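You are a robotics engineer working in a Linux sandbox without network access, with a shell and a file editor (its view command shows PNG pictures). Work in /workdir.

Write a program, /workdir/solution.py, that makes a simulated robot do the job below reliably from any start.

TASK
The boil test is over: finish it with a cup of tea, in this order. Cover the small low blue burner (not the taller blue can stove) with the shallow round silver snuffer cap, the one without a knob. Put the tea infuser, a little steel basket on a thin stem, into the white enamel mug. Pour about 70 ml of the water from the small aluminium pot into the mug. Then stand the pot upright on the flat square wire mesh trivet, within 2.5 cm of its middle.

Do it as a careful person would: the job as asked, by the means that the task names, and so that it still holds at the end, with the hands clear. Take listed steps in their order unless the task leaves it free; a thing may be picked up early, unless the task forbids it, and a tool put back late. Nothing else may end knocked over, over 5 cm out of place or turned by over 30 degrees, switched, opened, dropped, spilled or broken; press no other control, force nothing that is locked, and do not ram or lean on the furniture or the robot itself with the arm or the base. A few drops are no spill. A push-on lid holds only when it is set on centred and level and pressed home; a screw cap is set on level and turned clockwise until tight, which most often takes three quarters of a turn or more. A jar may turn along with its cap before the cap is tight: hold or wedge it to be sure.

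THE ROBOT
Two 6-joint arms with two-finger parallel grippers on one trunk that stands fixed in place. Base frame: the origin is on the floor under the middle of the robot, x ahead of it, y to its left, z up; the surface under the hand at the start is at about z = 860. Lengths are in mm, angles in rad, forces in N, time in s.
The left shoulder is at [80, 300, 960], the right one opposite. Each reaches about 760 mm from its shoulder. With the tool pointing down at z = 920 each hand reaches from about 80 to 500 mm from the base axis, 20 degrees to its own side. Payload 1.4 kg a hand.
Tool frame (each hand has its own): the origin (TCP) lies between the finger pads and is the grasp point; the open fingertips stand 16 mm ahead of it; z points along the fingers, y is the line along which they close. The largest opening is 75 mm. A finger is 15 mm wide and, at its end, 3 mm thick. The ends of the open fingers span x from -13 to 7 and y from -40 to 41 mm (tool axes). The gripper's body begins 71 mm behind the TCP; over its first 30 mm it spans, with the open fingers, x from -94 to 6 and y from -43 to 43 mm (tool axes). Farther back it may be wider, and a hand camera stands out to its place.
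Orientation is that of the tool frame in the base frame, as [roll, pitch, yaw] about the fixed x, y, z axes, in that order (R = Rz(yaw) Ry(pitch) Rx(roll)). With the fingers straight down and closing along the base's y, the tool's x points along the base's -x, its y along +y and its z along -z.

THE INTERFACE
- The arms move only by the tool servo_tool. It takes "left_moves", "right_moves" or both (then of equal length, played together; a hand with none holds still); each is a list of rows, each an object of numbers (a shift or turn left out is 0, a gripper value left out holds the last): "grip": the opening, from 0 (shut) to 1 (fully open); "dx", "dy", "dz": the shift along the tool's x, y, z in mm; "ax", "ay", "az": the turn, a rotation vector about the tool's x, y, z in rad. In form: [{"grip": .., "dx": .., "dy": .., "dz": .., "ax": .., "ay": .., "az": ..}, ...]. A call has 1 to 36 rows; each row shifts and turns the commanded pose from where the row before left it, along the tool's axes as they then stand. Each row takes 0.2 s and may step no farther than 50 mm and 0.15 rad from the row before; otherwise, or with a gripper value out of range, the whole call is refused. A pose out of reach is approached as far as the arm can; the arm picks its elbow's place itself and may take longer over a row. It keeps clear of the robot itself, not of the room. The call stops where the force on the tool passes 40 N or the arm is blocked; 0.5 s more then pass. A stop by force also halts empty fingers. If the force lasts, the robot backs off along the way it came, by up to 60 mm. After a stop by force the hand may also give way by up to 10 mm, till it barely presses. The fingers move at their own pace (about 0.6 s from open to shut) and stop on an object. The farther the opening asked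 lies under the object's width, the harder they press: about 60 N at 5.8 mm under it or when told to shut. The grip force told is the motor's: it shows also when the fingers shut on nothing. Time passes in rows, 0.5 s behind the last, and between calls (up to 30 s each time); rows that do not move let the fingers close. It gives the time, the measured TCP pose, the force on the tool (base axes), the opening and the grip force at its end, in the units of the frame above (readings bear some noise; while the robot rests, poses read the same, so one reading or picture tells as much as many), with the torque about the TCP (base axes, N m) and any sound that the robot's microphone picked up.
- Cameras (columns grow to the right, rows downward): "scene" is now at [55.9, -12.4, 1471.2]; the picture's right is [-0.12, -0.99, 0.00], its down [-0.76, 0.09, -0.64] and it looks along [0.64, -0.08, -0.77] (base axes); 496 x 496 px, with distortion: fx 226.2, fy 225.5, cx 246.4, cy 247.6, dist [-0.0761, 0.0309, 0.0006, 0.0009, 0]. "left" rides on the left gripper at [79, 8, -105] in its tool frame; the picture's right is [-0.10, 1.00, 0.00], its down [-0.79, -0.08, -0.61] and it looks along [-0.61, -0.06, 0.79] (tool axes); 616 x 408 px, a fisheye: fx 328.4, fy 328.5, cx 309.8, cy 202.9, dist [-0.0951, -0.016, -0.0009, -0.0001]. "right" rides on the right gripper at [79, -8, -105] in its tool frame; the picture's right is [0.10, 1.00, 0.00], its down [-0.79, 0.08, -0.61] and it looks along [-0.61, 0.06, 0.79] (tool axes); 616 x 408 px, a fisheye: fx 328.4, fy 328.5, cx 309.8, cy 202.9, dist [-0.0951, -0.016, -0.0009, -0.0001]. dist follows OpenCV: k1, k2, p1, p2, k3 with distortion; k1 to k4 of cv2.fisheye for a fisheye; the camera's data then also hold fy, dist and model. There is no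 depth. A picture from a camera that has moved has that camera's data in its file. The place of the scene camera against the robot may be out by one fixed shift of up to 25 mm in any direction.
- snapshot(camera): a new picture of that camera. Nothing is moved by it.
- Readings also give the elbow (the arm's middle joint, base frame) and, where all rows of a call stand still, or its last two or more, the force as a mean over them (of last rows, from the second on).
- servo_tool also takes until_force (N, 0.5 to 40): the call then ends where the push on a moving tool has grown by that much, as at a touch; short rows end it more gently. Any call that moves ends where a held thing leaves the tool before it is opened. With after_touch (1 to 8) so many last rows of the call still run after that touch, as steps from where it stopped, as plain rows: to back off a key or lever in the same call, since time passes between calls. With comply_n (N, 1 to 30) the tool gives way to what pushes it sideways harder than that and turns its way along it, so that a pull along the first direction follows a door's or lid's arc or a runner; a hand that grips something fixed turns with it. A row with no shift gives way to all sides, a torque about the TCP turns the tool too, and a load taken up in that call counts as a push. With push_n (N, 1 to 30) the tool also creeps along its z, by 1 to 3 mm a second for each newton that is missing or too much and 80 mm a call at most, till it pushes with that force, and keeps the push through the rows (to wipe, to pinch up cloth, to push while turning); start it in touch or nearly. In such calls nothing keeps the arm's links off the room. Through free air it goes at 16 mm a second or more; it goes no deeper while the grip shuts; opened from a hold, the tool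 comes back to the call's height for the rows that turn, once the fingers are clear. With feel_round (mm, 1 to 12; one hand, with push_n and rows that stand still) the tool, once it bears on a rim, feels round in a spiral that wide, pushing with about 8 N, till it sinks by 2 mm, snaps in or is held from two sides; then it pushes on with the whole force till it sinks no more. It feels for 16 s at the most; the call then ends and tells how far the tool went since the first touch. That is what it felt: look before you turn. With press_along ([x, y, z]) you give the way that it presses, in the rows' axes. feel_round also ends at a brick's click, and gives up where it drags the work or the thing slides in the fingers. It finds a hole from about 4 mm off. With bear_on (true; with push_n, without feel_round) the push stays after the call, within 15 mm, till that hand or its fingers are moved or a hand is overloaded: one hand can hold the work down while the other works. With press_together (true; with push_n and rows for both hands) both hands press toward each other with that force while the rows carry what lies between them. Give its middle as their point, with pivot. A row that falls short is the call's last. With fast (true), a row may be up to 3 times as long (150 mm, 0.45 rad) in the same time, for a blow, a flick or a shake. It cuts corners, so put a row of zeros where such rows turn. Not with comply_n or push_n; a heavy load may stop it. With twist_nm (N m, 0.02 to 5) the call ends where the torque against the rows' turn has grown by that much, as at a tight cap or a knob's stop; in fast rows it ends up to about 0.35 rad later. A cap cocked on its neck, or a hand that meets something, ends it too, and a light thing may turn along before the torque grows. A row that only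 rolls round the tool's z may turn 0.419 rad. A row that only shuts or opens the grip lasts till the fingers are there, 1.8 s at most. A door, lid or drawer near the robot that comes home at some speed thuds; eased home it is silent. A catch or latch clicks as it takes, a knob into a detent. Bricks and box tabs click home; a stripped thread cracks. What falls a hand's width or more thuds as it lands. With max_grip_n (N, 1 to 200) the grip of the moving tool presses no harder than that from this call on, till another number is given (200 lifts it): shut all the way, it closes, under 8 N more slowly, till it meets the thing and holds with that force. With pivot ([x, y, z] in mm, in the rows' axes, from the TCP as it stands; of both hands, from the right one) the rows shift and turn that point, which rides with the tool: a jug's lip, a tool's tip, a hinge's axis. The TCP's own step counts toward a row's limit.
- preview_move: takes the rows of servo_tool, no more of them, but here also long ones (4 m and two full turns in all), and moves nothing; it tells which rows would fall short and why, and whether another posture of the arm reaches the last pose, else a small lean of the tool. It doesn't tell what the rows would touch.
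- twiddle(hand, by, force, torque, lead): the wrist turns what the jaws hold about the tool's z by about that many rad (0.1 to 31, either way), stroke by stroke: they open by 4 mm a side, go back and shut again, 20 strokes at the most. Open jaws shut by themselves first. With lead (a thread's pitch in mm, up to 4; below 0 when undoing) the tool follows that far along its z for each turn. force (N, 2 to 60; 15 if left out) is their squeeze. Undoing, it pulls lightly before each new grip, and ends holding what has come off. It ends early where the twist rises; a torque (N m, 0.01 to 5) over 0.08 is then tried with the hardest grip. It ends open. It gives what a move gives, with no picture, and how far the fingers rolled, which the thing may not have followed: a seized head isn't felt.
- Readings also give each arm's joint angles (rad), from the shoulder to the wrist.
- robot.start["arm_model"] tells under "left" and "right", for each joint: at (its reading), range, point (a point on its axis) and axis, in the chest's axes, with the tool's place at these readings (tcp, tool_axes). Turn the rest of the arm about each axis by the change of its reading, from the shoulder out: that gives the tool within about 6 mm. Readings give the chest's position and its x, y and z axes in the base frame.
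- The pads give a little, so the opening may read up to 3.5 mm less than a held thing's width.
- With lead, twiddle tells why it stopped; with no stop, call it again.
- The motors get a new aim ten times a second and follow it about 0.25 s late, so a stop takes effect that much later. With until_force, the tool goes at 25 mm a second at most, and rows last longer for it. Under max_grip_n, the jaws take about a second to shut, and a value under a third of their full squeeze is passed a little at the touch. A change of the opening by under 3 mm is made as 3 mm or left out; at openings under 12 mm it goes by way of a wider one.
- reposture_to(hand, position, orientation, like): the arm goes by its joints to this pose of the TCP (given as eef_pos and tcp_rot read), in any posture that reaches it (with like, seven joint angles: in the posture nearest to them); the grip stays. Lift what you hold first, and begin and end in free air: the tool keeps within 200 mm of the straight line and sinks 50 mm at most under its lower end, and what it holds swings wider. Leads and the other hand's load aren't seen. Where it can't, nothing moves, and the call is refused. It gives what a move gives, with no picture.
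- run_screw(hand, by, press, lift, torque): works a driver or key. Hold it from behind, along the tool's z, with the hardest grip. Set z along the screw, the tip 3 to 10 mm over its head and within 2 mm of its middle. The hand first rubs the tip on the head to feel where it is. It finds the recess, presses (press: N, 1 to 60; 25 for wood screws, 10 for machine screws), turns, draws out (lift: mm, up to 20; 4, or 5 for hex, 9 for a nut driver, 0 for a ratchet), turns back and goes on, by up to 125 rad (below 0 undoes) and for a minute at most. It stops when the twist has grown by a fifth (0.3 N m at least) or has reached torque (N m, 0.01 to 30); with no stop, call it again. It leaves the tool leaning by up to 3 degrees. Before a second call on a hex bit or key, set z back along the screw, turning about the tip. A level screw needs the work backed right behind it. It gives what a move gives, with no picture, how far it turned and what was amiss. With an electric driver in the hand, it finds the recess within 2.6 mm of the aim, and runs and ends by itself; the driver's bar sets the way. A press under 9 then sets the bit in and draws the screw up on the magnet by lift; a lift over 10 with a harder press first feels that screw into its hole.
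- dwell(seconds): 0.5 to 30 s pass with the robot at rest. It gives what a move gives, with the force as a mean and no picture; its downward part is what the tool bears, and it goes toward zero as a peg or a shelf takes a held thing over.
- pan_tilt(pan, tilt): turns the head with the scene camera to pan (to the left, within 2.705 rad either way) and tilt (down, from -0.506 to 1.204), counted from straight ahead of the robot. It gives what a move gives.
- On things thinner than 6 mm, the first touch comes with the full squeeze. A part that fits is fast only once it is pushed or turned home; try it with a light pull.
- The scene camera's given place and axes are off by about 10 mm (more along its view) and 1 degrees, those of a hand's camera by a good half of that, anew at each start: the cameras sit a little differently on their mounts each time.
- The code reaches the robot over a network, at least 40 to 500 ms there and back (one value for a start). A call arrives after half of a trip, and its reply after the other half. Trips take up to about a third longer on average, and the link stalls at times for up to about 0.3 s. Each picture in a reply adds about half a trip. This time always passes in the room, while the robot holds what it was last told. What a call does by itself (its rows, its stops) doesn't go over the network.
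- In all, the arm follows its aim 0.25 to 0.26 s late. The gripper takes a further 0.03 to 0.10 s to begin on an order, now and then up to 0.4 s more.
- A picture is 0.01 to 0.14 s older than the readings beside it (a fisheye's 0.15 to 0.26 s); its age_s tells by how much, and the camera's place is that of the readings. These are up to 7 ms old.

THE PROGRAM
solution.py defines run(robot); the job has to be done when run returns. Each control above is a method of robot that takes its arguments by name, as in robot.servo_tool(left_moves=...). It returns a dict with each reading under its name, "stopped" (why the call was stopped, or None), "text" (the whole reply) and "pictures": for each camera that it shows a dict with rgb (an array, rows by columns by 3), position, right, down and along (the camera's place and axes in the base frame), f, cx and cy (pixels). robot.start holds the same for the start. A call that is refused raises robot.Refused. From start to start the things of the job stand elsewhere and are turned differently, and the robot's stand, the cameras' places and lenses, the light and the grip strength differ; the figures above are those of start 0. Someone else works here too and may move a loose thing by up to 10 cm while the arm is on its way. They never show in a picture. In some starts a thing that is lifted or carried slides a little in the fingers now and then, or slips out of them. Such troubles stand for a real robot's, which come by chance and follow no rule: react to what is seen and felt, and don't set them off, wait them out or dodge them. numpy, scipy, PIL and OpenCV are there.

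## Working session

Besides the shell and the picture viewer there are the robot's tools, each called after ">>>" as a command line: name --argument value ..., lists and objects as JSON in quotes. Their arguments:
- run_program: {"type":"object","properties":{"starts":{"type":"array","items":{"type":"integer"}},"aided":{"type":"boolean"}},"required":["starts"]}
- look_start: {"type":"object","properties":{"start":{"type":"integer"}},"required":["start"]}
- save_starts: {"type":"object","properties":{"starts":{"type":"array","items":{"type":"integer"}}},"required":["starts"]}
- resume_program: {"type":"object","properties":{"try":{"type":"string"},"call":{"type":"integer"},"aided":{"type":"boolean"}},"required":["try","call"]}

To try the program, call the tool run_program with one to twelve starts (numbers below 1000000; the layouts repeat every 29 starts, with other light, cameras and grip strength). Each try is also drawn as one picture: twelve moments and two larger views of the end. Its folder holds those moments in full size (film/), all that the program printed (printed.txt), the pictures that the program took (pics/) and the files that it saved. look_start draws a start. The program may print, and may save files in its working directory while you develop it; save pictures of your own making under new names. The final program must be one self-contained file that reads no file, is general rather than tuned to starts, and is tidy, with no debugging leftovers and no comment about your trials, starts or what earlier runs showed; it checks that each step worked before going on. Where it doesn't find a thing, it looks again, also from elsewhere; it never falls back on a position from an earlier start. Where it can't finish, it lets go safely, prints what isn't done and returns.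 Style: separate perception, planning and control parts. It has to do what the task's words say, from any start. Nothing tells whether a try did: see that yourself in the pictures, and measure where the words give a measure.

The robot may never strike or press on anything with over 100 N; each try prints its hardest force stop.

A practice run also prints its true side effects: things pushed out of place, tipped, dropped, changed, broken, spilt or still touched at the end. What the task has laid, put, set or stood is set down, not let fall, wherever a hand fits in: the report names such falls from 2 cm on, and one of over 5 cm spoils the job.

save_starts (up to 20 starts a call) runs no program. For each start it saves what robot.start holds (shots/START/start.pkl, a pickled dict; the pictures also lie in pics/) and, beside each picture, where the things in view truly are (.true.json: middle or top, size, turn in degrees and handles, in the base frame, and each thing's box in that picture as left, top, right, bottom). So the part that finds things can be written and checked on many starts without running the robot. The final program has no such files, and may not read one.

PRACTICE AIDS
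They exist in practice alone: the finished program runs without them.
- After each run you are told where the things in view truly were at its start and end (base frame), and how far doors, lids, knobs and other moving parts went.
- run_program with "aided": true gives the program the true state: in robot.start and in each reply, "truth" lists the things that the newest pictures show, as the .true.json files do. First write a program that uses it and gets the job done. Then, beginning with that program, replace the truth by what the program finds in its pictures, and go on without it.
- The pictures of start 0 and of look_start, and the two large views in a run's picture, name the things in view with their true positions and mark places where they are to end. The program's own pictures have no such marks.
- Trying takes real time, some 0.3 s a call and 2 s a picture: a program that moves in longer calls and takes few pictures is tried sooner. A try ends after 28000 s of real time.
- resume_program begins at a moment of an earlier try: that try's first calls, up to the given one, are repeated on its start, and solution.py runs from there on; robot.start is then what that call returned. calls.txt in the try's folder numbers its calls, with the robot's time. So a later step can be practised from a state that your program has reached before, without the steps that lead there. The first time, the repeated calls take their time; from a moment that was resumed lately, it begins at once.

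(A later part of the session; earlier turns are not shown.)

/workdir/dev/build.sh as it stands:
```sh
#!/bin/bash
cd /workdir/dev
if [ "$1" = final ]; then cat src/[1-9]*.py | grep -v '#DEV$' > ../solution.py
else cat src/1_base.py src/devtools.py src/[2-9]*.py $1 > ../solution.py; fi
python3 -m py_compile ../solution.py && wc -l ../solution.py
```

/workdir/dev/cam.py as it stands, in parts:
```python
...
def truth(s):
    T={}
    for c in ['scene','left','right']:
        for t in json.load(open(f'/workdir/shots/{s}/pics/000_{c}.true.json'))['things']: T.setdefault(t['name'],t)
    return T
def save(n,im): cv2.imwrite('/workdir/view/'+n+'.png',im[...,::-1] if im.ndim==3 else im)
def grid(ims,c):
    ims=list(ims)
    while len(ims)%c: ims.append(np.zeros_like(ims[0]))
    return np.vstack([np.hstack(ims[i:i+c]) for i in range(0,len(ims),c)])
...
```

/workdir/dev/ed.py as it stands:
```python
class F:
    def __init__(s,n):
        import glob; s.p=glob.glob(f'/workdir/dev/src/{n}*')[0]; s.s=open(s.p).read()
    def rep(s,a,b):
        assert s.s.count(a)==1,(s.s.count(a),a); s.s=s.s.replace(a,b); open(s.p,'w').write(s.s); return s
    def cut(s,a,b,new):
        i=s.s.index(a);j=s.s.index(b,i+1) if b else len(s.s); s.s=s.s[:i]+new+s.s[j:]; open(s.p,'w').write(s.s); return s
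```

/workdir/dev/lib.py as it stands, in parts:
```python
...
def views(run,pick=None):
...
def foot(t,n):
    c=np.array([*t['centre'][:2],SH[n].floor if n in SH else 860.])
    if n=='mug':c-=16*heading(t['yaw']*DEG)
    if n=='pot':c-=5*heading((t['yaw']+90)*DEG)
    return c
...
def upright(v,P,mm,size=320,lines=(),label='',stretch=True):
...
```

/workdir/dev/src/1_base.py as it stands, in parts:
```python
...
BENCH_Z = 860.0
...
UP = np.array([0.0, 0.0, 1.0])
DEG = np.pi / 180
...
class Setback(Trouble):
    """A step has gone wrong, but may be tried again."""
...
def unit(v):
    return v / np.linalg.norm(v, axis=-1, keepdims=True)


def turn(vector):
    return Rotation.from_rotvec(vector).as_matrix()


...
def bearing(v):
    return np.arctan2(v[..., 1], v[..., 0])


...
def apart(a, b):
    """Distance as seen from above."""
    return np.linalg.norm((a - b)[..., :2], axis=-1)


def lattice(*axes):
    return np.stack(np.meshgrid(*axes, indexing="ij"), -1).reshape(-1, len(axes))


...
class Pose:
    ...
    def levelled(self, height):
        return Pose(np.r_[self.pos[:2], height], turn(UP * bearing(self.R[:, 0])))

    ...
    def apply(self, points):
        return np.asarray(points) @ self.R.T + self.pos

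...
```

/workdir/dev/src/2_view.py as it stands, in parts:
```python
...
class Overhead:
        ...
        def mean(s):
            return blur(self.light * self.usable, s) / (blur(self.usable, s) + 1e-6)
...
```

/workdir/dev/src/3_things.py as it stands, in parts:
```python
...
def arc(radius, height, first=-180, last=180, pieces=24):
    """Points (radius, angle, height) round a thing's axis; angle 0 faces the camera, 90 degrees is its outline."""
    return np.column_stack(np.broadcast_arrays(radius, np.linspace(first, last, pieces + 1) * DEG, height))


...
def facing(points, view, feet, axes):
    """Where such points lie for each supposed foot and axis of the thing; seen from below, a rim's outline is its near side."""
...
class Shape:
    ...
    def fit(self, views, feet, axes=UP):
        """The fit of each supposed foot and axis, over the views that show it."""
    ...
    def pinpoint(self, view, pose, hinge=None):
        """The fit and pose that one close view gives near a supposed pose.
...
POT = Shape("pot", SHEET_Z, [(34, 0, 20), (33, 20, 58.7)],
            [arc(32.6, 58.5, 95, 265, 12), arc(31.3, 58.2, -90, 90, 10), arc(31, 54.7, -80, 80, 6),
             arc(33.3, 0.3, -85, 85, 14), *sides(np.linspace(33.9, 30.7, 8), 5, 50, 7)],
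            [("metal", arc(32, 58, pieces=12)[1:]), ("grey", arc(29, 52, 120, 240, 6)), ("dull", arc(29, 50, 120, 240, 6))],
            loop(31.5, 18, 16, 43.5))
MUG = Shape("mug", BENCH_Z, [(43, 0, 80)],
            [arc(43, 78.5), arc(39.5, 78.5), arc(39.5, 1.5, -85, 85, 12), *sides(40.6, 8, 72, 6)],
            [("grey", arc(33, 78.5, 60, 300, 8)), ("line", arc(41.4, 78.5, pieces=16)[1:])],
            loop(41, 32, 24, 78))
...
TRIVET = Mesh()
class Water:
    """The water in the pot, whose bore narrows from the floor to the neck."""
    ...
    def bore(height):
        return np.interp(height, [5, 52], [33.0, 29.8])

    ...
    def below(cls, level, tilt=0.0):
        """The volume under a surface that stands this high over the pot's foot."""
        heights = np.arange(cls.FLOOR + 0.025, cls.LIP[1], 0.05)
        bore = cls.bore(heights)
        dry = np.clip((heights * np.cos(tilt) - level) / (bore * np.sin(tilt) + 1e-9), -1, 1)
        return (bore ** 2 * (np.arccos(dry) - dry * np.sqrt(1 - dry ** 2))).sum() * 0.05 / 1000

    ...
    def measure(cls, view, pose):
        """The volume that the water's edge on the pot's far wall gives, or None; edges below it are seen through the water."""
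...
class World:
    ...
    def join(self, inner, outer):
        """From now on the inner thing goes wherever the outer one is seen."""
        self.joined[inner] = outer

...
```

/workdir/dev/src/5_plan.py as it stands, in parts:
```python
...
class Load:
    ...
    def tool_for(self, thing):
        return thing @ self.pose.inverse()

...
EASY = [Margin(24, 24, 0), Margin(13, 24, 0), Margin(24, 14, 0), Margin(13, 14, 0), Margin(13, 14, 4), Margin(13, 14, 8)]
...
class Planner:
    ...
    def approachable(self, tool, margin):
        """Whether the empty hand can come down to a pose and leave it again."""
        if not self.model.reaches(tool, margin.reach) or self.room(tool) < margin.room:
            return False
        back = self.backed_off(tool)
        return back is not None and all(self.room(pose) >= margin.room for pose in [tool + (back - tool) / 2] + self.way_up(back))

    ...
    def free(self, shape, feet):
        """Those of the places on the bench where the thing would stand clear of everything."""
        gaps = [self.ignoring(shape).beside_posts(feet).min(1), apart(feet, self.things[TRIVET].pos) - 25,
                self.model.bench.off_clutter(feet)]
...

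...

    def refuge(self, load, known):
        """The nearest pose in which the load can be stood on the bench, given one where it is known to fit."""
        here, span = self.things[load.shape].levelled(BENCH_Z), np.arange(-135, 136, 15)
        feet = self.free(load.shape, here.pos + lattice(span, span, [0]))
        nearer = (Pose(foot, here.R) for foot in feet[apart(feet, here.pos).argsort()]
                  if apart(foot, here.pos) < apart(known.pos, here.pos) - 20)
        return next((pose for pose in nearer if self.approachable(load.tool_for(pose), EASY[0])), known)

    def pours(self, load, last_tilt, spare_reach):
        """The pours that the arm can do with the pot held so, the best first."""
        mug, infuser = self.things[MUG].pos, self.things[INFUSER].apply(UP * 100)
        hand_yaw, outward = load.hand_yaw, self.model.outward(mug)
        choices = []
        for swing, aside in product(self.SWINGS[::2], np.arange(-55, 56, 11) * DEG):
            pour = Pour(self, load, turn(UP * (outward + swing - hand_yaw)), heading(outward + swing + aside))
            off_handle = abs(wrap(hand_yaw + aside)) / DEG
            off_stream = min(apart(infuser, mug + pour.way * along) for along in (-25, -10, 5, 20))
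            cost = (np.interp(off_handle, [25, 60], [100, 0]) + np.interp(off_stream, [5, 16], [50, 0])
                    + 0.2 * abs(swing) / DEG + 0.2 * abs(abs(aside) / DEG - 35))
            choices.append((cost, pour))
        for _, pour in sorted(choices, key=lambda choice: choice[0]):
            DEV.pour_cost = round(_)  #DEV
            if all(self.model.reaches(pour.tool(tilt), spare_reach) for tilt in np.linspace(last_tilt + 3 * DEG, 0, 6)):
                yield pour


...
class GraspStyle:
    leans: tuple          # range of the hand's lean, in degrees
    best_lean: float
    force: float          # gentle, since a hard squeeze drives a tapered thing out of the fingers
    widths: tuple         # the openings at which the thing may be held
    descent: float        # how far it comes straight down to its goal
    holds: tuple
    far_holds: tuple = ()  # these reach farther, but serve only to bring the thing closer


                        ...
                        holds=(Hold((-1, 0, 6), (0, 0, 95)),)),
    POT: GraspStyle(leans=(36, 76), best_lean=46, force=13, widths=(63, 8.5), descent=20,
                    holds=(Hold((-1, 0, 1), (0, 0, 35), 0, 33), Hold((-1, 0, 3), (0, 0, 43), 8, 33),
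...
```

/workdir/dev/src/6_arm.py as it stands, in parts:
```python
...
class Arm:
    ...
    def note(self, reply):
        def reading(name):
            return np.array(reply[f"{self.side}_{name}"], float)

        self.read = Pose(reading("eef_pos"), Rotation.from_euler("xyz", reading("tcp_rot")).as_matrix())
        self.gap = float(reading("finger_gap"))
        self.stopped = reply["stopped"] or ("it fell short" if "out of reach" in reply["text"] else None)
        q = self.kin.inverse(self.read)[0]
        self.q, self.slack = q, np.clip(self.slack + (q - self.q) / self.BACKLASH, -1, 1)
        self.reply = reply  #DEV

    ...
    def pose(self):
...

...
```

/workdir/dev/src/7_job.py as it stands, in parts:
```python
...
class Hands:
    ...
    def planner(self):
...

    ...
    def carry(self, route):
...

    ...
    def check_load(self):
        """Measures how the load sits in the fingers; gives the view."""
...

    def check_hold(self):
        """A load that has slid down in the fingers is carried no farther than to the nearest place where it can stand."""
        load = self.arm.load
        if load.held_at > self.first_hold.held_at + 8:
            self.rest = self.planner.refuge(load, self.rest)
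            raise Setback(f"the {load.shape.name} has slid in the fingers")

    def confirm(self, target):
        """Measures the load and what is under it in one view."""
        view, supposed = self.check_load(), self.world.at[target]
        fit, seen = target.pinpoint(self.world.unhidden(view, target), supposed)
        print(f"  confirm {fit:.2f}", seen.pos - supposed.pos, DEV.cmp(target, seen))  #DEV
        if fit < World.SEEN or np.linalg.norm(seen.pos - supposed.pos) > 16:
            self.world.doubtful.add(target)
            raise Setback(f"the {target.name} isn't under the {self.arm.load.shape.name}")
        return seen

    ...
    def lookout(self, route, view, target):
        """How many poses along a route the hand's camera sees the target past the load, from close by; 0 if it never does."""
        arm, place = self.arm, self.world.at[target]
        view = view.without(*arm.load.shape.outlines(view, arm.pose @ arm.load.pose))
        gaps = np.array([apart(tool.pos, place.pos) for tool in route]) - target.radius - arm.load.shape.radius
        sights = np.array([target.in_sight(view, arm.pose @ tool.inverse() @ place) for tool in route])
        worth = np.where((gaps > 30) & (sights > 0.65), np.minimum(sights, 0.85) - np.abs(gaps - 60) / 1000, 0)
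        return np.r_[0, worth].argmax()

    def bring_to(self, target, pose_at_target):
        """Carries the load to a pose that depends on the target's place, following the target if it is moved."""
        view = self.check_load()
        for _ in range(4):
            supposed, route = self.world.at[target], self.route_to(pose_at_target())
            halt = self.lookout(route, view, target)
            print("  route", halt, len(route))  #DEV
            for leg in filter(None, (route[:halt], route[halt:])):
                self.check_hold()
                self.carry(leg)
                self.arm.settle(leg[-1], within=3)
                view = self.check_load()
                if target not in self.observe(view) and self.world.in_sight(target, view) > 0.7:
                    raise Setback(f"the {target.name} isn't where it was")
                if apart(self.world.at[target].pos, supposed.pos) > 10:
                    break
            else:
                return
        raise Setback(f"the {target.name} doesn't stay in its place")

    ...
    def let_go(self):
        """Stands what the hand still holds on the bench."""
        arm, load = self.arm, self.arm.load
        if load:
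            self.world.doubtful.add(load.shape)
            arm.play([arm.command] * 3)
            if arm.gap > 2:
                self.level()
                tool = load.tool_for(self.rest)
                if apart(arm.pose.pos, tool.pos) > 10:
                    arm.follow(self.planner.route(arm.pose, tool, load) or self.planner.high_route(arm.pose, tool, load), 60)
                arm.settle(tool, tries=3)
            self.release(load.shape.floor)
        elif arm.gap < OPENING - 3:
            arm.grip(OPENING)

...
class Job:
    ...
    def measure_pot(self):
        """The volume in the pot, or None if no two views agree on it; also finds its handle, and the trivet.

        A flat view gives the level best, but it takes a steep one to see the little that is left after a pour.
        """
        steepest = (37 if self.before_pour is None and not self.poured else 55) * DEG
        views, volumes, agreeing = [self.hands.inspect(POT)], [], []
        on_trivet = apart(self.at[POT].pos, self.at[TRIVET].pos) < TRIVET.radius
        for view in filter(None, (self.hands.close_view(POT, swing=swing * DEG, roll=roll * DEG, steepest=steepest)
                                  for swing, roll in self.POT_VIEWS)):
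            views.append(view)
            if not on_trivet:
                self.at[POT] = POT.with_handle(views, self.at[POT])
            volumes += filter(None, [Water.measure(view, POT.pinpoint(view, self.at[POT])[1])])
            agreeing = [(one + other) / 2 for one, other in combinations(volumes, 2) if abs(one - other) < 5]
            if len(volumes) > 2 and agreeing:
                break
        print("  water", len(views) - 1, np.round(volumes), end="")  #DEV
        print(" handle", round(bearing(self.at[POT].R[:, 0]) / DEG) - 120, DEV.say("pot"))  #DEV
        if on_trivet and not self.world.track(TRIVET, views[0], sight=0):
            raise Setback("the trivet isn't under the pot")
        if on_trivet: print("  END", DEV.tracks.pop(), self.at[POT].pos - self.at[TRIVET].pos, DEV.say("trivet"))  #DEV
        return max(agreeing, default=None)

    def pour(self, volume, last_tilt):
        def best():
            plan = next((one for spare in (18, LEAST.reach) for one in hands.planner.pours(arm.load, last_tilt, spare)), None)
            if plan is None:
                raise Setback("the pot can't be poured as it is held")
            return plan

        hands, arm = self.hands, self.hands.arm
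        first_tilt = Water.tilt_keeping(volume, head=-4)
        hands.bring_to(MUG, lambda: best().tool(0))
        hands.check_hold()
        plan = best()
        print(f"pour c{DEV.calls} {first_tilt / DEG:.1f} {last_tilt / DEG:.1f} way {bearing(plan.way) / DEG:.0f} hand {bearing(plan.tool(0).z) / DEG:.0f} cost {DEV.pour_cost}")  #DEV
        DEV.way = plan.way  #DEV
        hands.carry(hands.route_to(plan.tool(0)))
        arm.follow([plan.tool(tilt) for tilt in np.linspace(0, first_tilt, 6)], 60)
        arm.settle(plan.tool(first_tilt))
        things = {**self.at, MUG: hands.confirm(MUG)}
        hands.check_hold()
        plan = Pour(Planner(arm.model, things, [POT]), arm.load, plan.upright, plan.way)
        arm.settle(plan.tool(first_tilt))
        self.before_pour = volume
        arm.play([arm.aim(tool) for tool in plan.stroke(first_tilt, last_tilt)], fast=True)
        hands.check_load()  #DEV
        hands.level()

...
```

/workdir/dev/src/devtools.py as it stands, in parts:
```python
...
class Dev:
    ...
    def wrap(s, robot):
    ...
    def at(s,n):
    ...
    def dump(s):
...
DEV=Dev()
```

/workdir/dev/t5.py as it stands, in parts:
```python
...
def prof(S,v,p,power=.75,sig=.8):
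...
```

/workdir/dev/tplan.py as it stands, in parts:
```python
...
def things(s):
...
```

View /workdir/view/a.png

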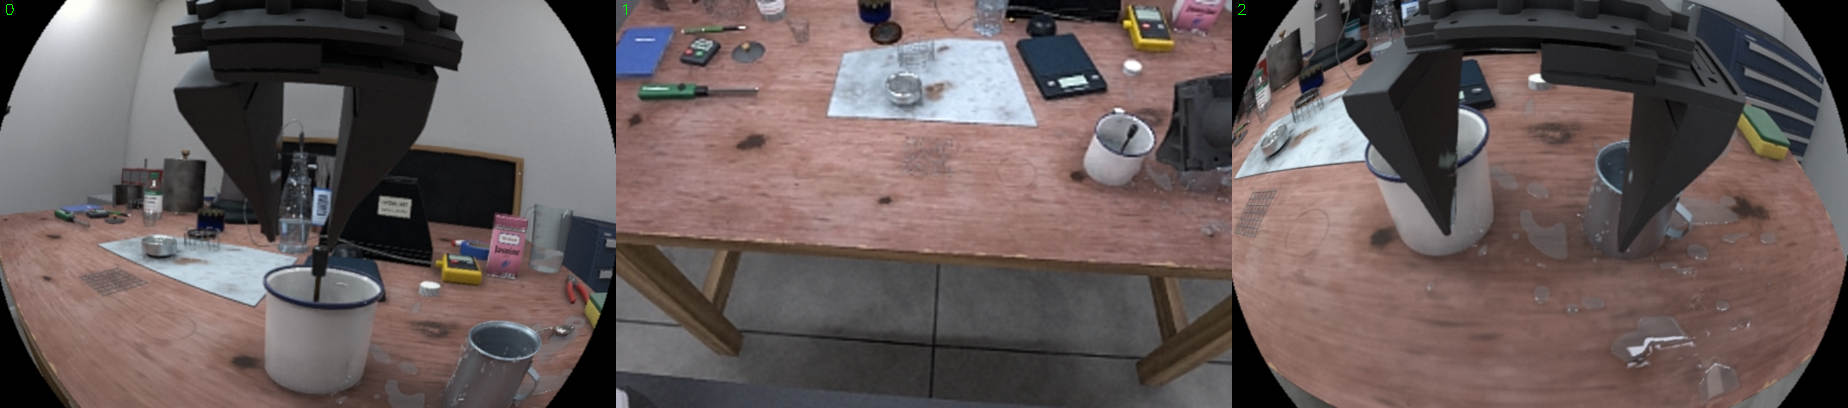

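```bash
cd /workdir/dev && python3 - <<'E'
from ed import F
F(5).rep("best_lean=46, force=13,","best_lean=46, force=16,").rep("    force: float          # gentle, since a hard squeeze drives a tapered thing out of the fingers\n","    force: float\n")
F(5).cut("    def refuge(self, load, known):","    def pours(",'''    def refuge(self, load, known):
        """A pose nearby in which the load can be stood on the bench, on the way back to one where it is known to fit."""
        here, span = self.things[load.shape].levelled(BENCH_Z), np.arange(-180, 181, 15)
        feet = self.free(load.shape, here.pos + lattice(span, span, [0]))
        feet = feet[apart(feet, here.pos) < apart(known.pos, here.pos) - 20]
        poses = (Pose(foot, here.R) for foot in feet[np.argsort(apart(feet, here.pos) + 0.5 * apart(feet, known.pos))])
        return next((pose for pose in poses if self.approachable(load.tool_for(pose), EASY[0])), known)

''')
F(6).rep('''        self.gap = float(reading("finger_gap"))
''','''        self.gap = float(reading("finger_gap"))
        self.holding = self.gap > 2 and reading("grip_force") > 4
''')
j=F(7)
j.rep("            if arm.gap > 2:\n","            if arm.holding:\n")
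j.cut("    def check_hold(self):","    def confirm(",'''    def check_hold(self):
        """A load that has slid down to the fingertips mustn't go high; it is to be stood nearby and taken anew."""
        load = self.arm.load
        if load.held_at > max(self.first_hold.held_at + 7, load.shape.height - 6):
            self.rest = self.planner.refuge(load, self.rest)
            raise Setback(f"the {load.shape.name} has slid in the fingers")

''')
j.rep('''                self.check_hold()
                self.carry(leg)
''','''                if target is MUG:
                    self.check_hold()
                self.carry(leg)
''')
j.rep('''"""How many poses along a route the hand's camera sees the target past the load, from close by; 0 if it never does."""''','''"""How many poses along a route to halt for a look: close to the target, where it shows past the load."""''')
j.rep('''np.where((gaps > 30) & (sights > 0.65), np.minimum(sights, 0.85) - np.abs(gaps - 60) / 1000, 0)''','''(gaps > 30) * (0.2 + (sights > 0.65) * np.minimum(sights, 0.85) - np.abs(gaps - 60) / 1000)''')
j.rep('''        steepest = (37 if self.before_pour is None and not self.poured else 55) * DEG
''','''        full = self.before_pour is None and not self.poured
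        steepest = (37 if full else 55) * DEG
''').rep("            if not on_trivet:\n","            if full:\n")
j.rep('''        on_trivet = apart(self.at[POT].pos, self.at[TRIVET].pos) < TRIVET.radius
''','').rep('''        if on_trivet and not self.world''','''        on_trivet = apart(self.at[POT].pos, self.at[TRIVET].pos) < TRIVET.radius
        if on_trivet and not self.world''')
j.rep("        hands.check_load()  #DEV\n","")
E
grep -n "route [0-9]" ../runs/04[4]*/log.txt ../runs/039*/log.txt | awk '{print $3"/"$4}' | tr '\n' ' '; ./build.sh
```

```text
1/24 26/41 0/48 13/28 2/11 18/32 27/47 23/45 14/47 0/48 0/47 12/27 21/36 0/29 14/30 1/22 29/43 0/33 9/24 1/16 29/41 0/44 14/26 2/13 21/34 0/39 6/24 1/12 25/39 0/45 14/29 2/13 0/39 0/49 11/27 1988 ../solution.py
```

>>> run_program --starts '[41,42,43,44]' --aided true

```text
start 41: the program ran to its end; ended at 445 s after 223 calls; force stops 0; side effects: none; picture: runs/046_start41/film.png
truly, at the start (base frame, mm): silver snuffer cap middle [718.0, 174.0, 871.0], turned -71.0 degrees; small blue burner middle [677.0, 38.0, 873.0], turned 7.0 degrees; steel tea infuser middle [605.0, 0.0, 912.0], turned 113.0 degrees; enamel mug middle [498.0, -242.0, 900.0], turned -170.0 degrees; aluminium pot middle [678.0, -67.0, 891.0], turned 89.0 degrees; mesh trivet top top [545.0, 30.0, 862.0], turned -90.0 degrees; square mesh trivet middle [545.0, 30.0, 861.0], turned -90.0 degrees; lighter trigger middle [667.0, 490.0, 881.0], slid to -0.0 (shut 0.0, open 3.0); green long lighter middle [669.0, 463.0, 870.0], turned -86.0 degrees; aluminium pot lid middle [795.0, 405.0, 870.0], turned -90.0 degrees; teaspoon middle [655.0, -500.0, 867.0], turned -87.0 degrees; stopwatch start button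 middle [767.0, 492.0, 878.0], slid to -0.0 (shut 0.0, open 2.0); aluminium heat sheet middle [744.0, 30.0, 861.0], turned -90.0 degrees; stopwatch reset button middle [772.0, 515.0, 878.0], slid to -0.0 (shut 0.0, open 2.0); scale tare button middle [743.0, -265.0, 876.0], slid to -0.0 (shut 0.0, open 2.0); grey stopwatch middle [785.0, 500.0, 868.0], turned -102.0 degrees
truly, at the end (base frame, mm): silver snuffer cap middle [677.0, 38.0, 879.0], turned -103.0 degrees; small blue burner middle [677.0, 38.0, 873.0], turned 7.0 degrees; steel tea infuser middle [501.0, -240.0, 916.0], turned 92.0 degrees; enamel mug middle [498.0, -242.0, 900.0], turned -170.0 degrees; aluminium pot middle [539.0, 27.0, 891.0], turned 102.0 degrees; mesh trivet top top [545.0, 30.0, 862.0], turned -90.0 degrees; teaspoon middle [655.0, -500.0, 867.0], turned -87.0 degrees; green long lighter middle [669.0, 463.0, 870.0], turned -86.0 degrees
truly, parts that move: lighter trigger slides from 0 (shut) to 3 (open) mm: -0 at the start, -0 to -0 on the way, -0 at the end; stopwatch start button slides from 0 (shut) to 2 (open) mm: -0 at the start, -0 to -0 on the way, -0 at the end; stopwatch reset button slides from 0 (shut) to 2 (open) mm: -0 at the start, -0 to -0 on the way, -0 at the end; scale tare button slides from 0 (shut) to 2 (open) mm: -0 at the start, -0 to -0 on the way, -0 at the end; scale power button slides from 0 (shut) to 2 (open) mm: -0 at the start, -0 to -0 on the way, -0 at the end; thermometer power button slides from 0 (shut) to 2 (open) mm: -0 at the start, -0 to -0 on the way, -0 at the end; thermometer unit button slides from 0 (shut) to 2 (open) mm: -0 at the start, -0 to -0 on the way, -0 at the end

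start 42: the program ran to its end; ended at 469 s after 233 calls; force stops 0; side effects: none; picture: runs/046_start42/film.png
truly, at the start (base frame, mm): silver snuffer cap middle [627.0, 94.0, 871.0], turned -139.0 degrees; small blue burner middle [650.0, -5.0, 873.0], turned -90.0 degrees; steel tea infuser middle [467.0, 88.0, 912.0], turned -52.0 degrees; enamel mug middle [538.0, -280.0, 900.0], turned 95.0 degrees; aluminium pot middle [645.0, -108.0, 891.0], turned 100.0 degrees; mesh trivet top top [495.0, -20.0, 862.0], turned -90.0 degrees; lighter trigger middle [617.0, 440.0, 881.0], slid to -0.0 (shut 0.0, open 3.0); green long lighter middle [619.0, 413.0, 870.0], turned -86.0 degrees; scale tare button middle [693.0, -315.0, 876.0], slid to -0.0 (shut 0.0, open 2.0); square mesh trivet middle [495.0, -20.0, 861.0], turned -90.0 degrees; teaspoon middle [605.0, -550.0, 867.0], turned -87.0 degrees; black digital scale middle [736.0, -257.0, 869.0], turned -74.0 degrees; stopwatch start button middle [717.0, 442.0, 878.0], slid to -0.0 (shut 0.0, open 2.0); aluminium pot lid middle [745.0, 355.0, 870.0], turned -90.0 degrees; white bottle cap middle [740.0, -395.0, 867.0], turned -90.0 degrees; stopwatch reset button middle [722.0, 465.0, 878.0], slid to -0.0 (shut 0.0, open 2.0)
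truly, at the end (base frame, mm): silver snuffer cap middle [648.0, -4.0, 879.0], turned -155.0 degrees; small blue burner middle [648.0, -5.0, 873.0], turned -90.0 degrees; steel tea infuser middle [525.0, -294.0, 916.0], turned -94.0 degrees; enamel mug middle [538.0, -280.0, 900.0], turned 95.0 degrees; aluminium pot middle [491.0, -22.0, 891.0], turned 115.0 degrees; mesh trivet top top [495.0, -20.0, 862.0], turned -90.0 degrees; lighter trigger middle [617.0, 440.0, 881.0], slid to -0.0 (shut 0.0, open 3.0); green long lighter middle [619.0, 413.0, 870.0], turned -86.0 degrees; teaspoon middle [605.0, -550.0, 867.0], turned -87.0 degrees; scale tare button middle [693.0, -315.0, 876.0], slid to -0.0 (shut 0.0, open 2.0)
truly, parts that move: lighter trigger slides from 0 (shut) to 3 (open) mm: -0 at the start, -0 to -0 on the way, -0 at the end; scale tare button slides from 0 (shut) to 2 (open) mm: -0 at the start, -0 to -0 on the way, -0 at the end; stopwatch start button slides from 0 (shut) to 2 (open) mm: -0 at the start, -0 to -0 on the way, -0 at the end; stopwatch reset button slides from 0 (shut) to 2 (open) mm: -0 at the start, -0 to -0 on the way, -0 at the end; scale power button slides from 0 (shut) to 2 (open) mm: -0 at the start, -0 to -0 on the way, -0 at the end; thermometer power button slides from 0 (shut) to 2 (open) mm: -0 at the start, -0 to -0 on the way, -0 at the end

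start 43: the program ran to its end; ended at 610 s after 273 calls; force stops 0; side effects: none; picture: runs/046_start43/film.png
truly, at the start (base frame, mm): silver snuffer cap middle [605.0, 100.0, 871.0], turned -156.0 degrees; small blue burner middle [606.0, -8.0, 873.0], turned -84.0 degrees; steel tea infuser middle [482.0, 40.0, 912.0], turned 85.0 degrees; enamel mug middle [388.0, -198.0, 900.0], turned 31.0 degrees; aluminium pot middle [683.0, -88.0, 891.0], turned -88.0 degrees; mesh trivet top top [495.0, -20.0, 862.0], turned -90.0 degrees; scale power button middle [669.0, -232.0, 876.0], slid to -0.0 (shut 0.0, open 2.0); black digital scale middle [736.0, -257.0, 869.0], turned -74.0 degrees; white bottle cap middle [740.0, -395.0, 867.0], turned -90.0 degrees; green long lighter middle [619.0, 413.0, 870.0], turned -86.0 degrees; square mesh trivet middle [495.0, -20.0, 861.0], turned -90.0 degrees; teaspoon middle [605.0, -550.0, 867.0], turned -87.0 degrees; aluminium heat sheet middle [694.0, -20.0, 861.0], turned -90.0 degrees; aluminium pot lid middle [745.0, 355.0, 870.0], turned -90.0 degrees; dark weighing dish middle [853.0, -231.0, 875.0], turned -90.0 degrees; grey stopwatch middle [735.0, 450.0, 868.0], turned -102.0 degrees
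truly, at the end (base frame, mm): silver snuffer cap middle [604.0, -8.0, 879.0], turned -173.0 degrees; small blue burner middle [606.0, -8.0, 873.0], turned -84.0 degrees; steel tea infuser middle [361.0, -210.0, 916.0], turned 63.0 degrees; enamel mug middle [388.0, -198.0, 900.0], turned 31.0 degrees; aluminium pot middle [500.0, -21.0, 891.0], turned -111.0 degrees; mesh trivet top top [495.0, -20.0, 862.0], turned -90.0 degrees; green long lighter middle [619.0, 413.0, 870.0], turned -86.0 degrees; teaspoon middle [605.0, -550.0, 867.0], turned -87.0 degrees
truly, parts that move: scale power button slides from 0 (shut) to 2 (open) mm: -0 at the start, -0 to -0 on the way, -0 at the end; thermometer power button slides from 0 (shut) to 2 (open) mm: -0 at the start, -0 to -0 on the way, -0 at the end; scale tare button slides from 0 (shut) to 2 (open) mm: -0 at the start, -0 to -0 on the way, -0 at the end; stopwatch start button slides from 0 (shut) to 2 (open) mm: -0 at the start, -0 to -0 on the way, -0 at the end; thermometer unit button slides from 0 (shut) to 2 (open) mm: -0 at the start, -0 to -0 on the way, -0 at the end; lighter trigger slides from 0 (shut) to 3 (open) mm: -0 at the start, -0 to -0 on the way, -0 at the end; stopwatch reset button slides from 0 (shut) to 2 (open) mm: -0 at the start, -0 to -0 on the way, -0 at the end

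start 44: the program ran to its end; ended at 505 s after 232 calls; force stops 0; side effects: none; picture: runs/046_start44/film.png
truly, at the start (base frame, mm): silver snuffer cap middle [611.0, 130.0, 871.0], turned -5.0 degrees; small blue burner middle [608.0, 26.0, 873.0], turned -170.0 degrees; steel tea infuser middle [439.0, 204.0, 912.0], turned 114.0 degrees; enamel mug middle [449.0, -183.0, 900.0], turned -1.0 degrees; aluminium pot middle [684.0, -92.0, 891.0], turned -123.0 degrees; mesh trivet top top [495.0, -20.0, 862.0], turned -90.0 degrees; green long lighter middle [619.0, 413.0, 870.0], turned -86.0 degrees; scale power button middle [669.0, -232.0, 876.0], slid to -0.0 (shut 0.0, open 2.0); scale tare button middle [693.0, -315.0, 876.0], slid to -0.0 (shut 0.0, open 2.0); square mesh trivet middle [495.0, -20.0, 861.0], turned -90.0 degrees; teaspoon middle [605.0, -550.0, 867.0], turned -87.0 degrees; black digital scale middle [736.0, -257.0, 869.0], turned -74.0 degrees; stopwatch start button middle [717.0, 442.0, 878.0], slid to -0.0 (shut 0.0, open 2.0); aluminium pot lid middle [745.0, 355.0, 870.0], turned -90.0 degrees; white bottle cap middle [740.0, -395.0, 867.0], turned -90.0 degrees; stopwatch reset button middle [722.0, 465.0, 878.0], slid to -0.0 (shut 0.0, open 2.0)
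truly, at the end (base frame, mm): silver snuffer cap middle [608.0, 27.0, 879.0], turned -25.0 degrees; small blue burner middle [608.0, 26.0, 873.0], turned -170.0 degrees; steel tea infuser middle [419.0, -187.0, 916.0], turned 79.0 degrees; enamel mug middle [449.0, -183.0, 900.0], turned -1.0 degrees; aluminium pot middle [503.0, -21.0, 891.0], turned -99.0 degrees; mesh trivet top top [495.0, -20.0, 862.0], turned -90.0 degrees; lighter trigger middle [617.0, 440.0, 881.0], slid to -0.0 (shut 0.0, open 3.0); green long lighter middle [619.0, 413.0, 870.0], turned -86.0 degrees; teaspoon middle [605.0, -550.0, 867.0], turned -87.0 degrees
truly, parts that move: scale power button slides from 0 (shut) to 2 (open) mm: -0 at the start, -0 to -0 on the way, -0 at the end; scale tare button slides from 0 (shut) to 2 (open) mm: -0 at the start, -0 to -0 on the way, -0 at the end; stopwatch start button slides from 0 (shut) to 2 (open) mm: -0 at the start, -0 to -0 on the way, -0 at the end; stopwatch reset button slides from 0 (shut) to 2 (open) mm: -0 at the start, -0 to -0 on the way, -0 at the end; lighter trigger slides from 0 (shut) to 3 (open) mm: -0 at the start, -0 to -0 on the way, -0 at the end
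```

```bash
cd /workdir/dev && python3 sm.py 046
```

```text
## 046_start41 search 0.65 0.70 0.77 0.62 0.59 0.76 unlocated 0 mount 0.99 0.99
  cap c46 left l52 s0 (13,14,14) r.77 c.86 END [1.9 0.98 8.] bur 0.00
  infuser c86 right l46 s0 (24,24,18) r.56 END 0.74
  w3 [96. 95. 95.] pot c137 right l52 s0 (24,24,6) r.70 pour c166 35.0 78.1 way 82 hand 38 cost 16 c.51 w5 [26. 26. 24.] END tri 0.74 [0 0] [-0.08 -1.33 2.] POURED 69 USE 634 MB 65 s cpu 445 s 223 calls
## 046_start42 search 0.67 0.67 0.79 0.61 0.61 0.82 unlocated 0 mount 0.94 0.99
  cap c46 left l52 s0 (13,24,22) r.60 v13L.51[4,-2,-9,0,0] v15L.57[-4,2,8,0,0] c.82 END [0.51 0.42 8.] bur 0.00
  infuser c100 right l36 s0 (24,24,8) r.76 shut 10.1[2,0,-5] END 0.71
  w3 [95. 94. 93.] pot c152 right l46 s0 (24,24,0) r.62 v34L.60[6,0,7,0,0] pour c179 35.5 79.0 way 75 hand 20 cost 8 c.55 v39L.64[-2,0,-1,0,-5] w5 [25. 26. 27.] END tri 0.72 [0 0] [1.9 -0.8 2.] POURED 67 USE 646 MB 66 s cpu 469 s 233 calls
## 046_start43 search 0.63 0.67 0.75 0.54 0.68 0.82 unlocated 0 mount 0.96 0.99
  cap c46 left l46 s0 (13,24,8) r.63 c.90 END [1.88 0.23 8.] bur 0.00
  infuser c91 right l30 s0 (24,24,2) r.78 shut 10.4[1,0,-5] END 0.61
  w3 [93. 89. 91.] pot c138 right l50 s0 (24,24,4) r.65 STOP 155 right [567.6 -92.5 935.] t: 342.1 SETBACK 155 the right arm stopped: stopped in row 11 (right hand): the held thing left the tool; the commanded w3 [92. 82. 86.] pot c182 right l46 s35 (24,24,9) r.64 v40L.57[8,-1,0,0,0] v41L.57[-1,1,5,0,0] pour c210 38.8 86.0 way -58 hand -3 cost 17 c.67 w8 [12. 8. 9.] END tri 0.76 [0 0] [1.02 2.14 2.] POURED 73 USE 699 MB 83 s cpu 610 s 273 calls
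## 046_start44 search 0.69 0.73 0.82 0.65 0.65 0.84 unlocated 0 mount 0.94 0.9
  cap c46 left l44 s10 (24,24,8) r.75 c.86 END [-0.18 -0. 8.] bur 0.00
  infuser c94 right l52 s0 (24,24,24) r.73 END 0.70
  w3 [90. 89. 83.] pot c145 right l56 s-10 (24,24,12) r.63 pour c181 37.1 82.1 way 92 hand 37 cost 15 c.72 w5 [13. 17. 16.] END tri 0.79 [0 1] [2.13 0.35 2.] POURED 73 USE 620 MB 65 s cpu 505 s 232 calls
```

```bash
cd /workdir/dev && cat > t29.py <<'E'
from lib import *
import re
def sets(pat):
  for f in sorted(glob.glob(f'../runs/{pat}/log.txt')):
    L=open(f).read();run=f.split('/')[2]
    for m in re.finditer(r' v(\d+) \w+ \w+ .*\n  water (\d+) (\[.*?\]) handle (\S+)',L):
        b,n=int(m[1]),int(m[2]);yield run,m[3],int(m[4])+120,views(run,lambda i,d:b-n<i<=b)
if __name__=='__main__':
  ims=[]
  for pat in ('046_start43','039_start4'):
   for run,vols,hd,V in list(sets(pat))[:2]:
    for v in V:
        t=v.truth['pot'];f=foot(t,'pot');f[2]=t['foot_top_z'][0]
        fit,p=POT.pinpoint(v,Pose(f,turn(UP*(t['yaw']+120)*DEG)));vol=Water.measure(v,p)
        ray=unit(v.pose.pos-p.apply(UP*30));rel=wrap(bearing(-ray)-(t['yaw']+120)*DEG)/DEG
        marks=[facing(arc(Water.bore(h),h,110,250,2),v,p.pos[None],UP) for h in (25,30,35)]+[facing(l,v,p.pos[None],UP) for l in POT.lines[:2]]
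        ims.append(upright(v,p.apply(UP*55),38,300,marks,f'{run[9:]} v{v.i} el{np.arcsin(ray[2])/DEG:.0f} rel{rel:.0f} {vol and round(vol)}'))
        h,s=v.prof;print(run,v.i,vols,'hd err',round(wrap((hd-120-t['yaw'])*DEG)/DEG),vol and round(vol),round(fit,2),(p.pos-f).round(1),' '.join(f'{x*100:.0f}' for x in s[(h>=24)&(h<=36)][::2]))
  save('a',grid(ims,6))
E
python3 t29.py
```

```text
046_start43 26 [93. 89. 91.] hd err 4 94 0.76 [ 3.3 -0.4 -0.9] 0 0 0 0 0 18 30 39 47 55 59 66 66 66 61 48 27 6 -7 -16 -21 -23 -19 -13 -9
046_start43 27 [93. 89. 91.] hd err 4 91 0.78 [ 1.6 -0.1 -0.2] 1 4 13 24 34 41 45 48 51 53 57 56 54 46 32 18 7 1 -2 -4 -6 -10 -13 -17 -19
046_start43 28 [93. 89. 91.] hd err 4 92 0.72 [ 0.5 -0.3  0.1] 24 28 29 28 30 31 32 35 37 37 39 39 38 36 27 16 2 -8 -12 -13 -10 -5 -2 -0 0
046_start43 35 [92. 82. 86.] hd err 50 94 0.68 [ 2.6  0.2 -1.6] -1 -0 0 4 12 22 31 38 43 47 53 57 59 59 58 52 39 27 14 4 -5 -13 -16 -17 -15
046_start43 36 [92. 82. 86.] hd err 50 85 0.64 [ 1.   0.2 -0.3] 3 4 9 19 28 35 39 39 38 36 35 34 33 28 21 14 7 2 -1 -5 -7 -11 -14 -17 -19
046_start43 37 [92. 82. 86.] hd err 50 86 0.77 [ 2.3 -1.2 -1.6] 13 15 17 19 21 25 28 31 31 28 22 17 13 11 9 6 2 -3 -5 -7 -8 -8 -7 -4 -1
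039_start4 26 [95. 96. 83.] hd err 8 95 0.72 [ 1.4 -0.3 -1. ] 0 0 0 0 0 0 0 22 30 36 47 56 62 66 66 64 53 31 9 -8 -13 -10 -6 -2 3
039_start4 27 [95. 96. 83.] hd err 8 95 0.8 [ 1.9  1.6 -2.5] 16 23 25 23 20 18 21 29 36 40 44 48 56 60 59 55 42 23 5 -5 -9 -9 -9 -6 2
039_start4 28 [95. 96. 83.] hd err 8 83 0.68 [-0.1 -1.  -0.4] 5 11 19 30 45 56 57 53 47 41 40 42 45 48 48 42 29 7 -13 -18 -18 -11 -4 1 3
039_start4 34 [92. 89. 87.] hd err 8 92 0.78 [ 1.4 -0.6 -1. ] 0 0 0 11 23 27 27 27 33 42 50 54 56 53 50 43 30 16 0 -9 -14 -16 -17 -14 -11
039_start4 35 [92. 89. 87.] hd err 8 89 0.74 [ 2.8  2.4 -3.3] 5 9 12 14 13 14 20 31 39 44 44 39 36 34 32 30 24 11 -3 -12 -14 -13 -9 -4 -1
039_start4 36 [92. 89. 87.] hd err 8 83 0.66 [-0.4 -0.9 -0.1] 7 13 19 26 34 39 39 39 39 37 32 25 17 12 12 8 -0 -9 -15 -16 -15 -11 -6 -4 -2
```

View /workdir/view/a.png

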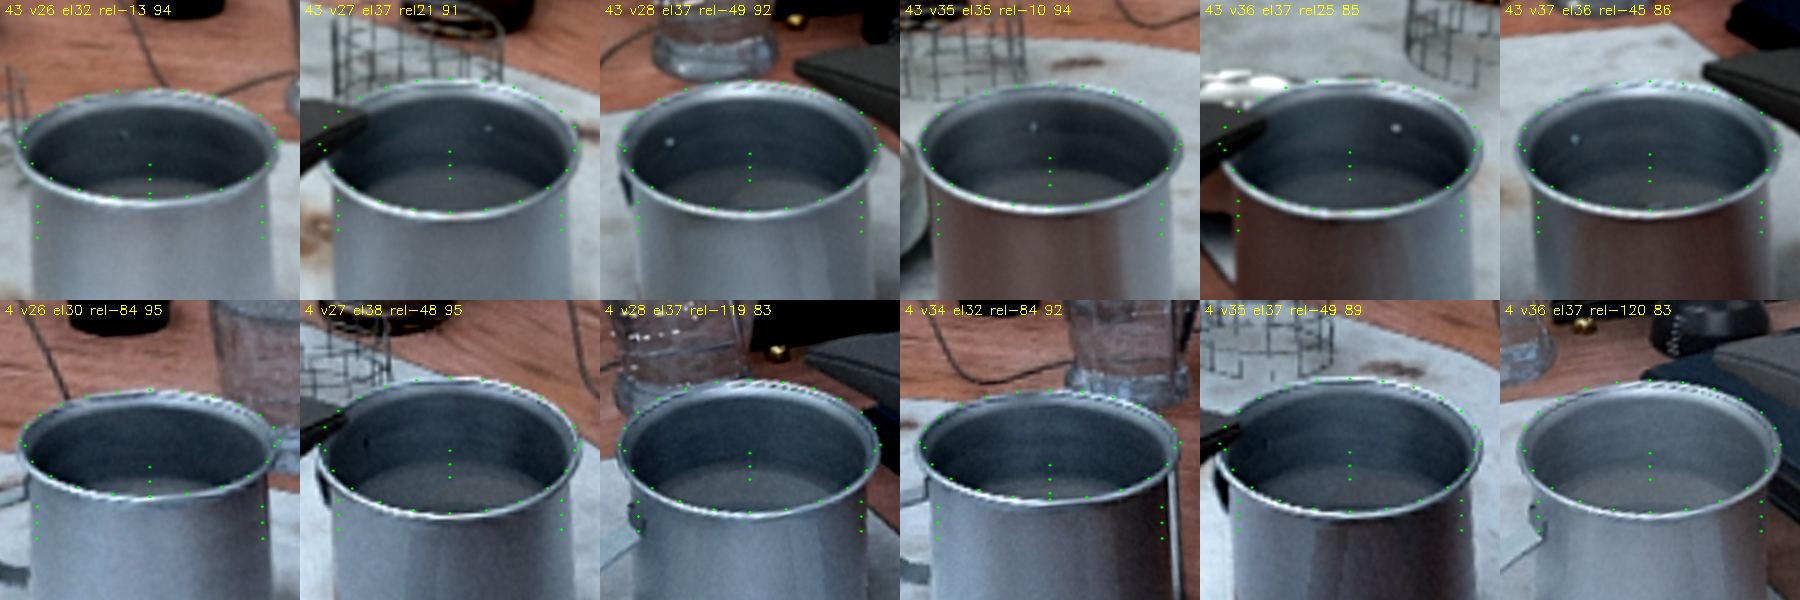

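```bash
cd /workdir/dev && cat > t30.py <<'E'
from t29 import *
D=[]
for pat in ('03[5789]*','04[46]*'):
   for run,vols,hd,V in sets(pat):
    o=[]
    for v in V:
        t=v.truth['pot'];f=foot(t,'pot');f[2]=t['foot_top_z'][0]
        fit,p=POT.pinpoint(v,Pose(f,turn(UP*(t['yaw']+120)*DEG)));vol=Water.measure(v,p);o.append((vol,*v.prof))
    D.append((run,o))
pickle.dump(D,open('/tmp/prof.pkl','wb'))
E
python3 t30.py; cat > t31.py <<'E'
from lib import *
D=pickle.load(open('/tmp/prof.pkl','rb'))
def flank(h,s,fr,off,least=.26):
    if s.max()<least: return None
    i=s.argmax();k=np.flatnonzero((s>fr*s.max())&(h<h[i]+7))[-1]
    return Water.below(h[k]-off)
for fr,off in((.35,1.9),(.5,1.6),(.65,1.3)):
  sd={0:[],1:[]};bias={0:[],1:[]};sd0={0:[],1:[]}
  for run,o in D:
    a=[v for v,_,_ in o if v];b=[x for x in(flank(h,s,fr,off) for _,h,s in o) if x]
    if len(a)>1 and len(b)>1: k=int(np.median(a)>50);sd[k].append(np.std(b,ddof=1));sd0[k].append(np.std(a,ddof=1));bias[k].append(np.median(b)-np.mean(sorted(a)[-2:]))
    if fr==.5: print(run[:3],run[9:],*np.round(a).astype(int),'|',*np.round(b).astype(int),end='  ;  ')
  print('\n',fr,[(np.mean(sd0[k]).round(1),np.mean(sd[k]).round(1),np.median(bias[k]).round(1)) for k in(0,1)])
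E
python3 t31.py
```

```text
 0.35 [(np.float64(1.9), np.float64(2.2), np.float64(-0.5)), (np.float64(2.4), np.float64(1.1), np.float64(-0.8))]
035 1 92 83 91 | 91 89 90  ;  035 1 89 82 90 | 93 90 91  ;  035 10 97 93 97 | 97 96 97  ;  035 10 24 22 24 | 24 24 24  ;  035 16 92 82 78 | 90 87 90  ;  035 16 20 18 20 | 20 20 19  ;  035 28 97 85 95 | 96 93 94  ;  035 28 23 25 25 | 24 25 25 24  ;  037 11 89 89 89 | 87 88 88  ;  037 11 91 89 90 | 89 87 88  ;  037 11 90 89 89 | 88 88 87  ;  037 11 15 15 14 13 | 15 14 12 12  ;  037 22 98 98 99 | 96 97 97  ;  037 22 31 27 31 | 30 32 31  ;  037 24 95 96 95 | 95 94 94  ;  037 24 17 25 23 | 17 24 25  ;  037 9 91 92 92 | 89 89 89  ;  037 9 14 18 18 | 12 18 18  ;  038 0 92 93 92 | 93 92 92  ;  038 0 23 15 26 17 23 | 24 18 26 20 24 26  ;  038 1 91 85 90 | 92 91 91  ;  038 1 19 17 16 | 18 19 19 15  ;  038 1 18 19 | 18 18 19  ;  038 2 93 92 94 | 93 93 94  ;  038 3 93 92 91 | 91 89 89  ;  038 3 20 15 19 | 18 16 17  ;  039 2 94 92 93 | 94 91 93  ;  039 2 20 24 21 20 21 16 18 | 18 24 23 22 23 18 18  ;  039 4 95 95 83 | 95 95 94  ;  039 4 92 89 83 | 94 94 87  ;  039 4 20 20 21 | 20 20 20  ;  039 5 92 93 92 | 91 93 90  ;  039 5 21 17 21 | 22 19 20  ;  039 6 96 95 97 | 95 94 94  ;  039 6 25 22 20 | 24 27 21  ;  044 17 92 84 91 | 94 94 91  ;  044 17 24 24 24 | 24 28 25  ;  044 25 96 94 95 | 94 94 94  ;  044 25 94 91 87 | 94 93 93  ;  044 25 19 26 18 25 25 | 18 29 18 18 25 24  ;  044 25 13 9 | 7 15 10 8 8  ;  044 25 13 12 16 | 16 12 19  ;  044 7 96 99 100 | 96 98 97  ;  044 7 29 27 28 | 29 28 29  ;  044 8 97 95 96 | 97 97 97  ;  044 8 27 31 31 | 28 31 20 32  ;  046 41 96 96 95 | 97 97 94  ;  046 41 27 26 25 | 25 28 25  ;  046 42 95 94 93 | 96 94 92  ;  046 42 26 27 25 29 | 27 30 27 31  ;  046 43 94 91 92 | 94 91 92  ;  046 43 94 85 86 | 95 91 87  ;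  046 43 12 16 13 10 12 15 13 14 | 12 17 16 12 12 13 12 14  ;  046 44 92 89 83 | 91 88 91  ;  046 44 13 17 15 | 11 18 16  ;  
 0.5 [(np.float64(1.9), np.float64(2.2), np.float64(-0.3)), (np.float64(2.4), np.float64(1.2), np.float64(-0.7))]

 0.65 [(np.float64(1.9), np.float64(2.1), np.float64(-0.2)), (np.float64(2.4), np.float64(1.6), np.float64(-0.5))]
```

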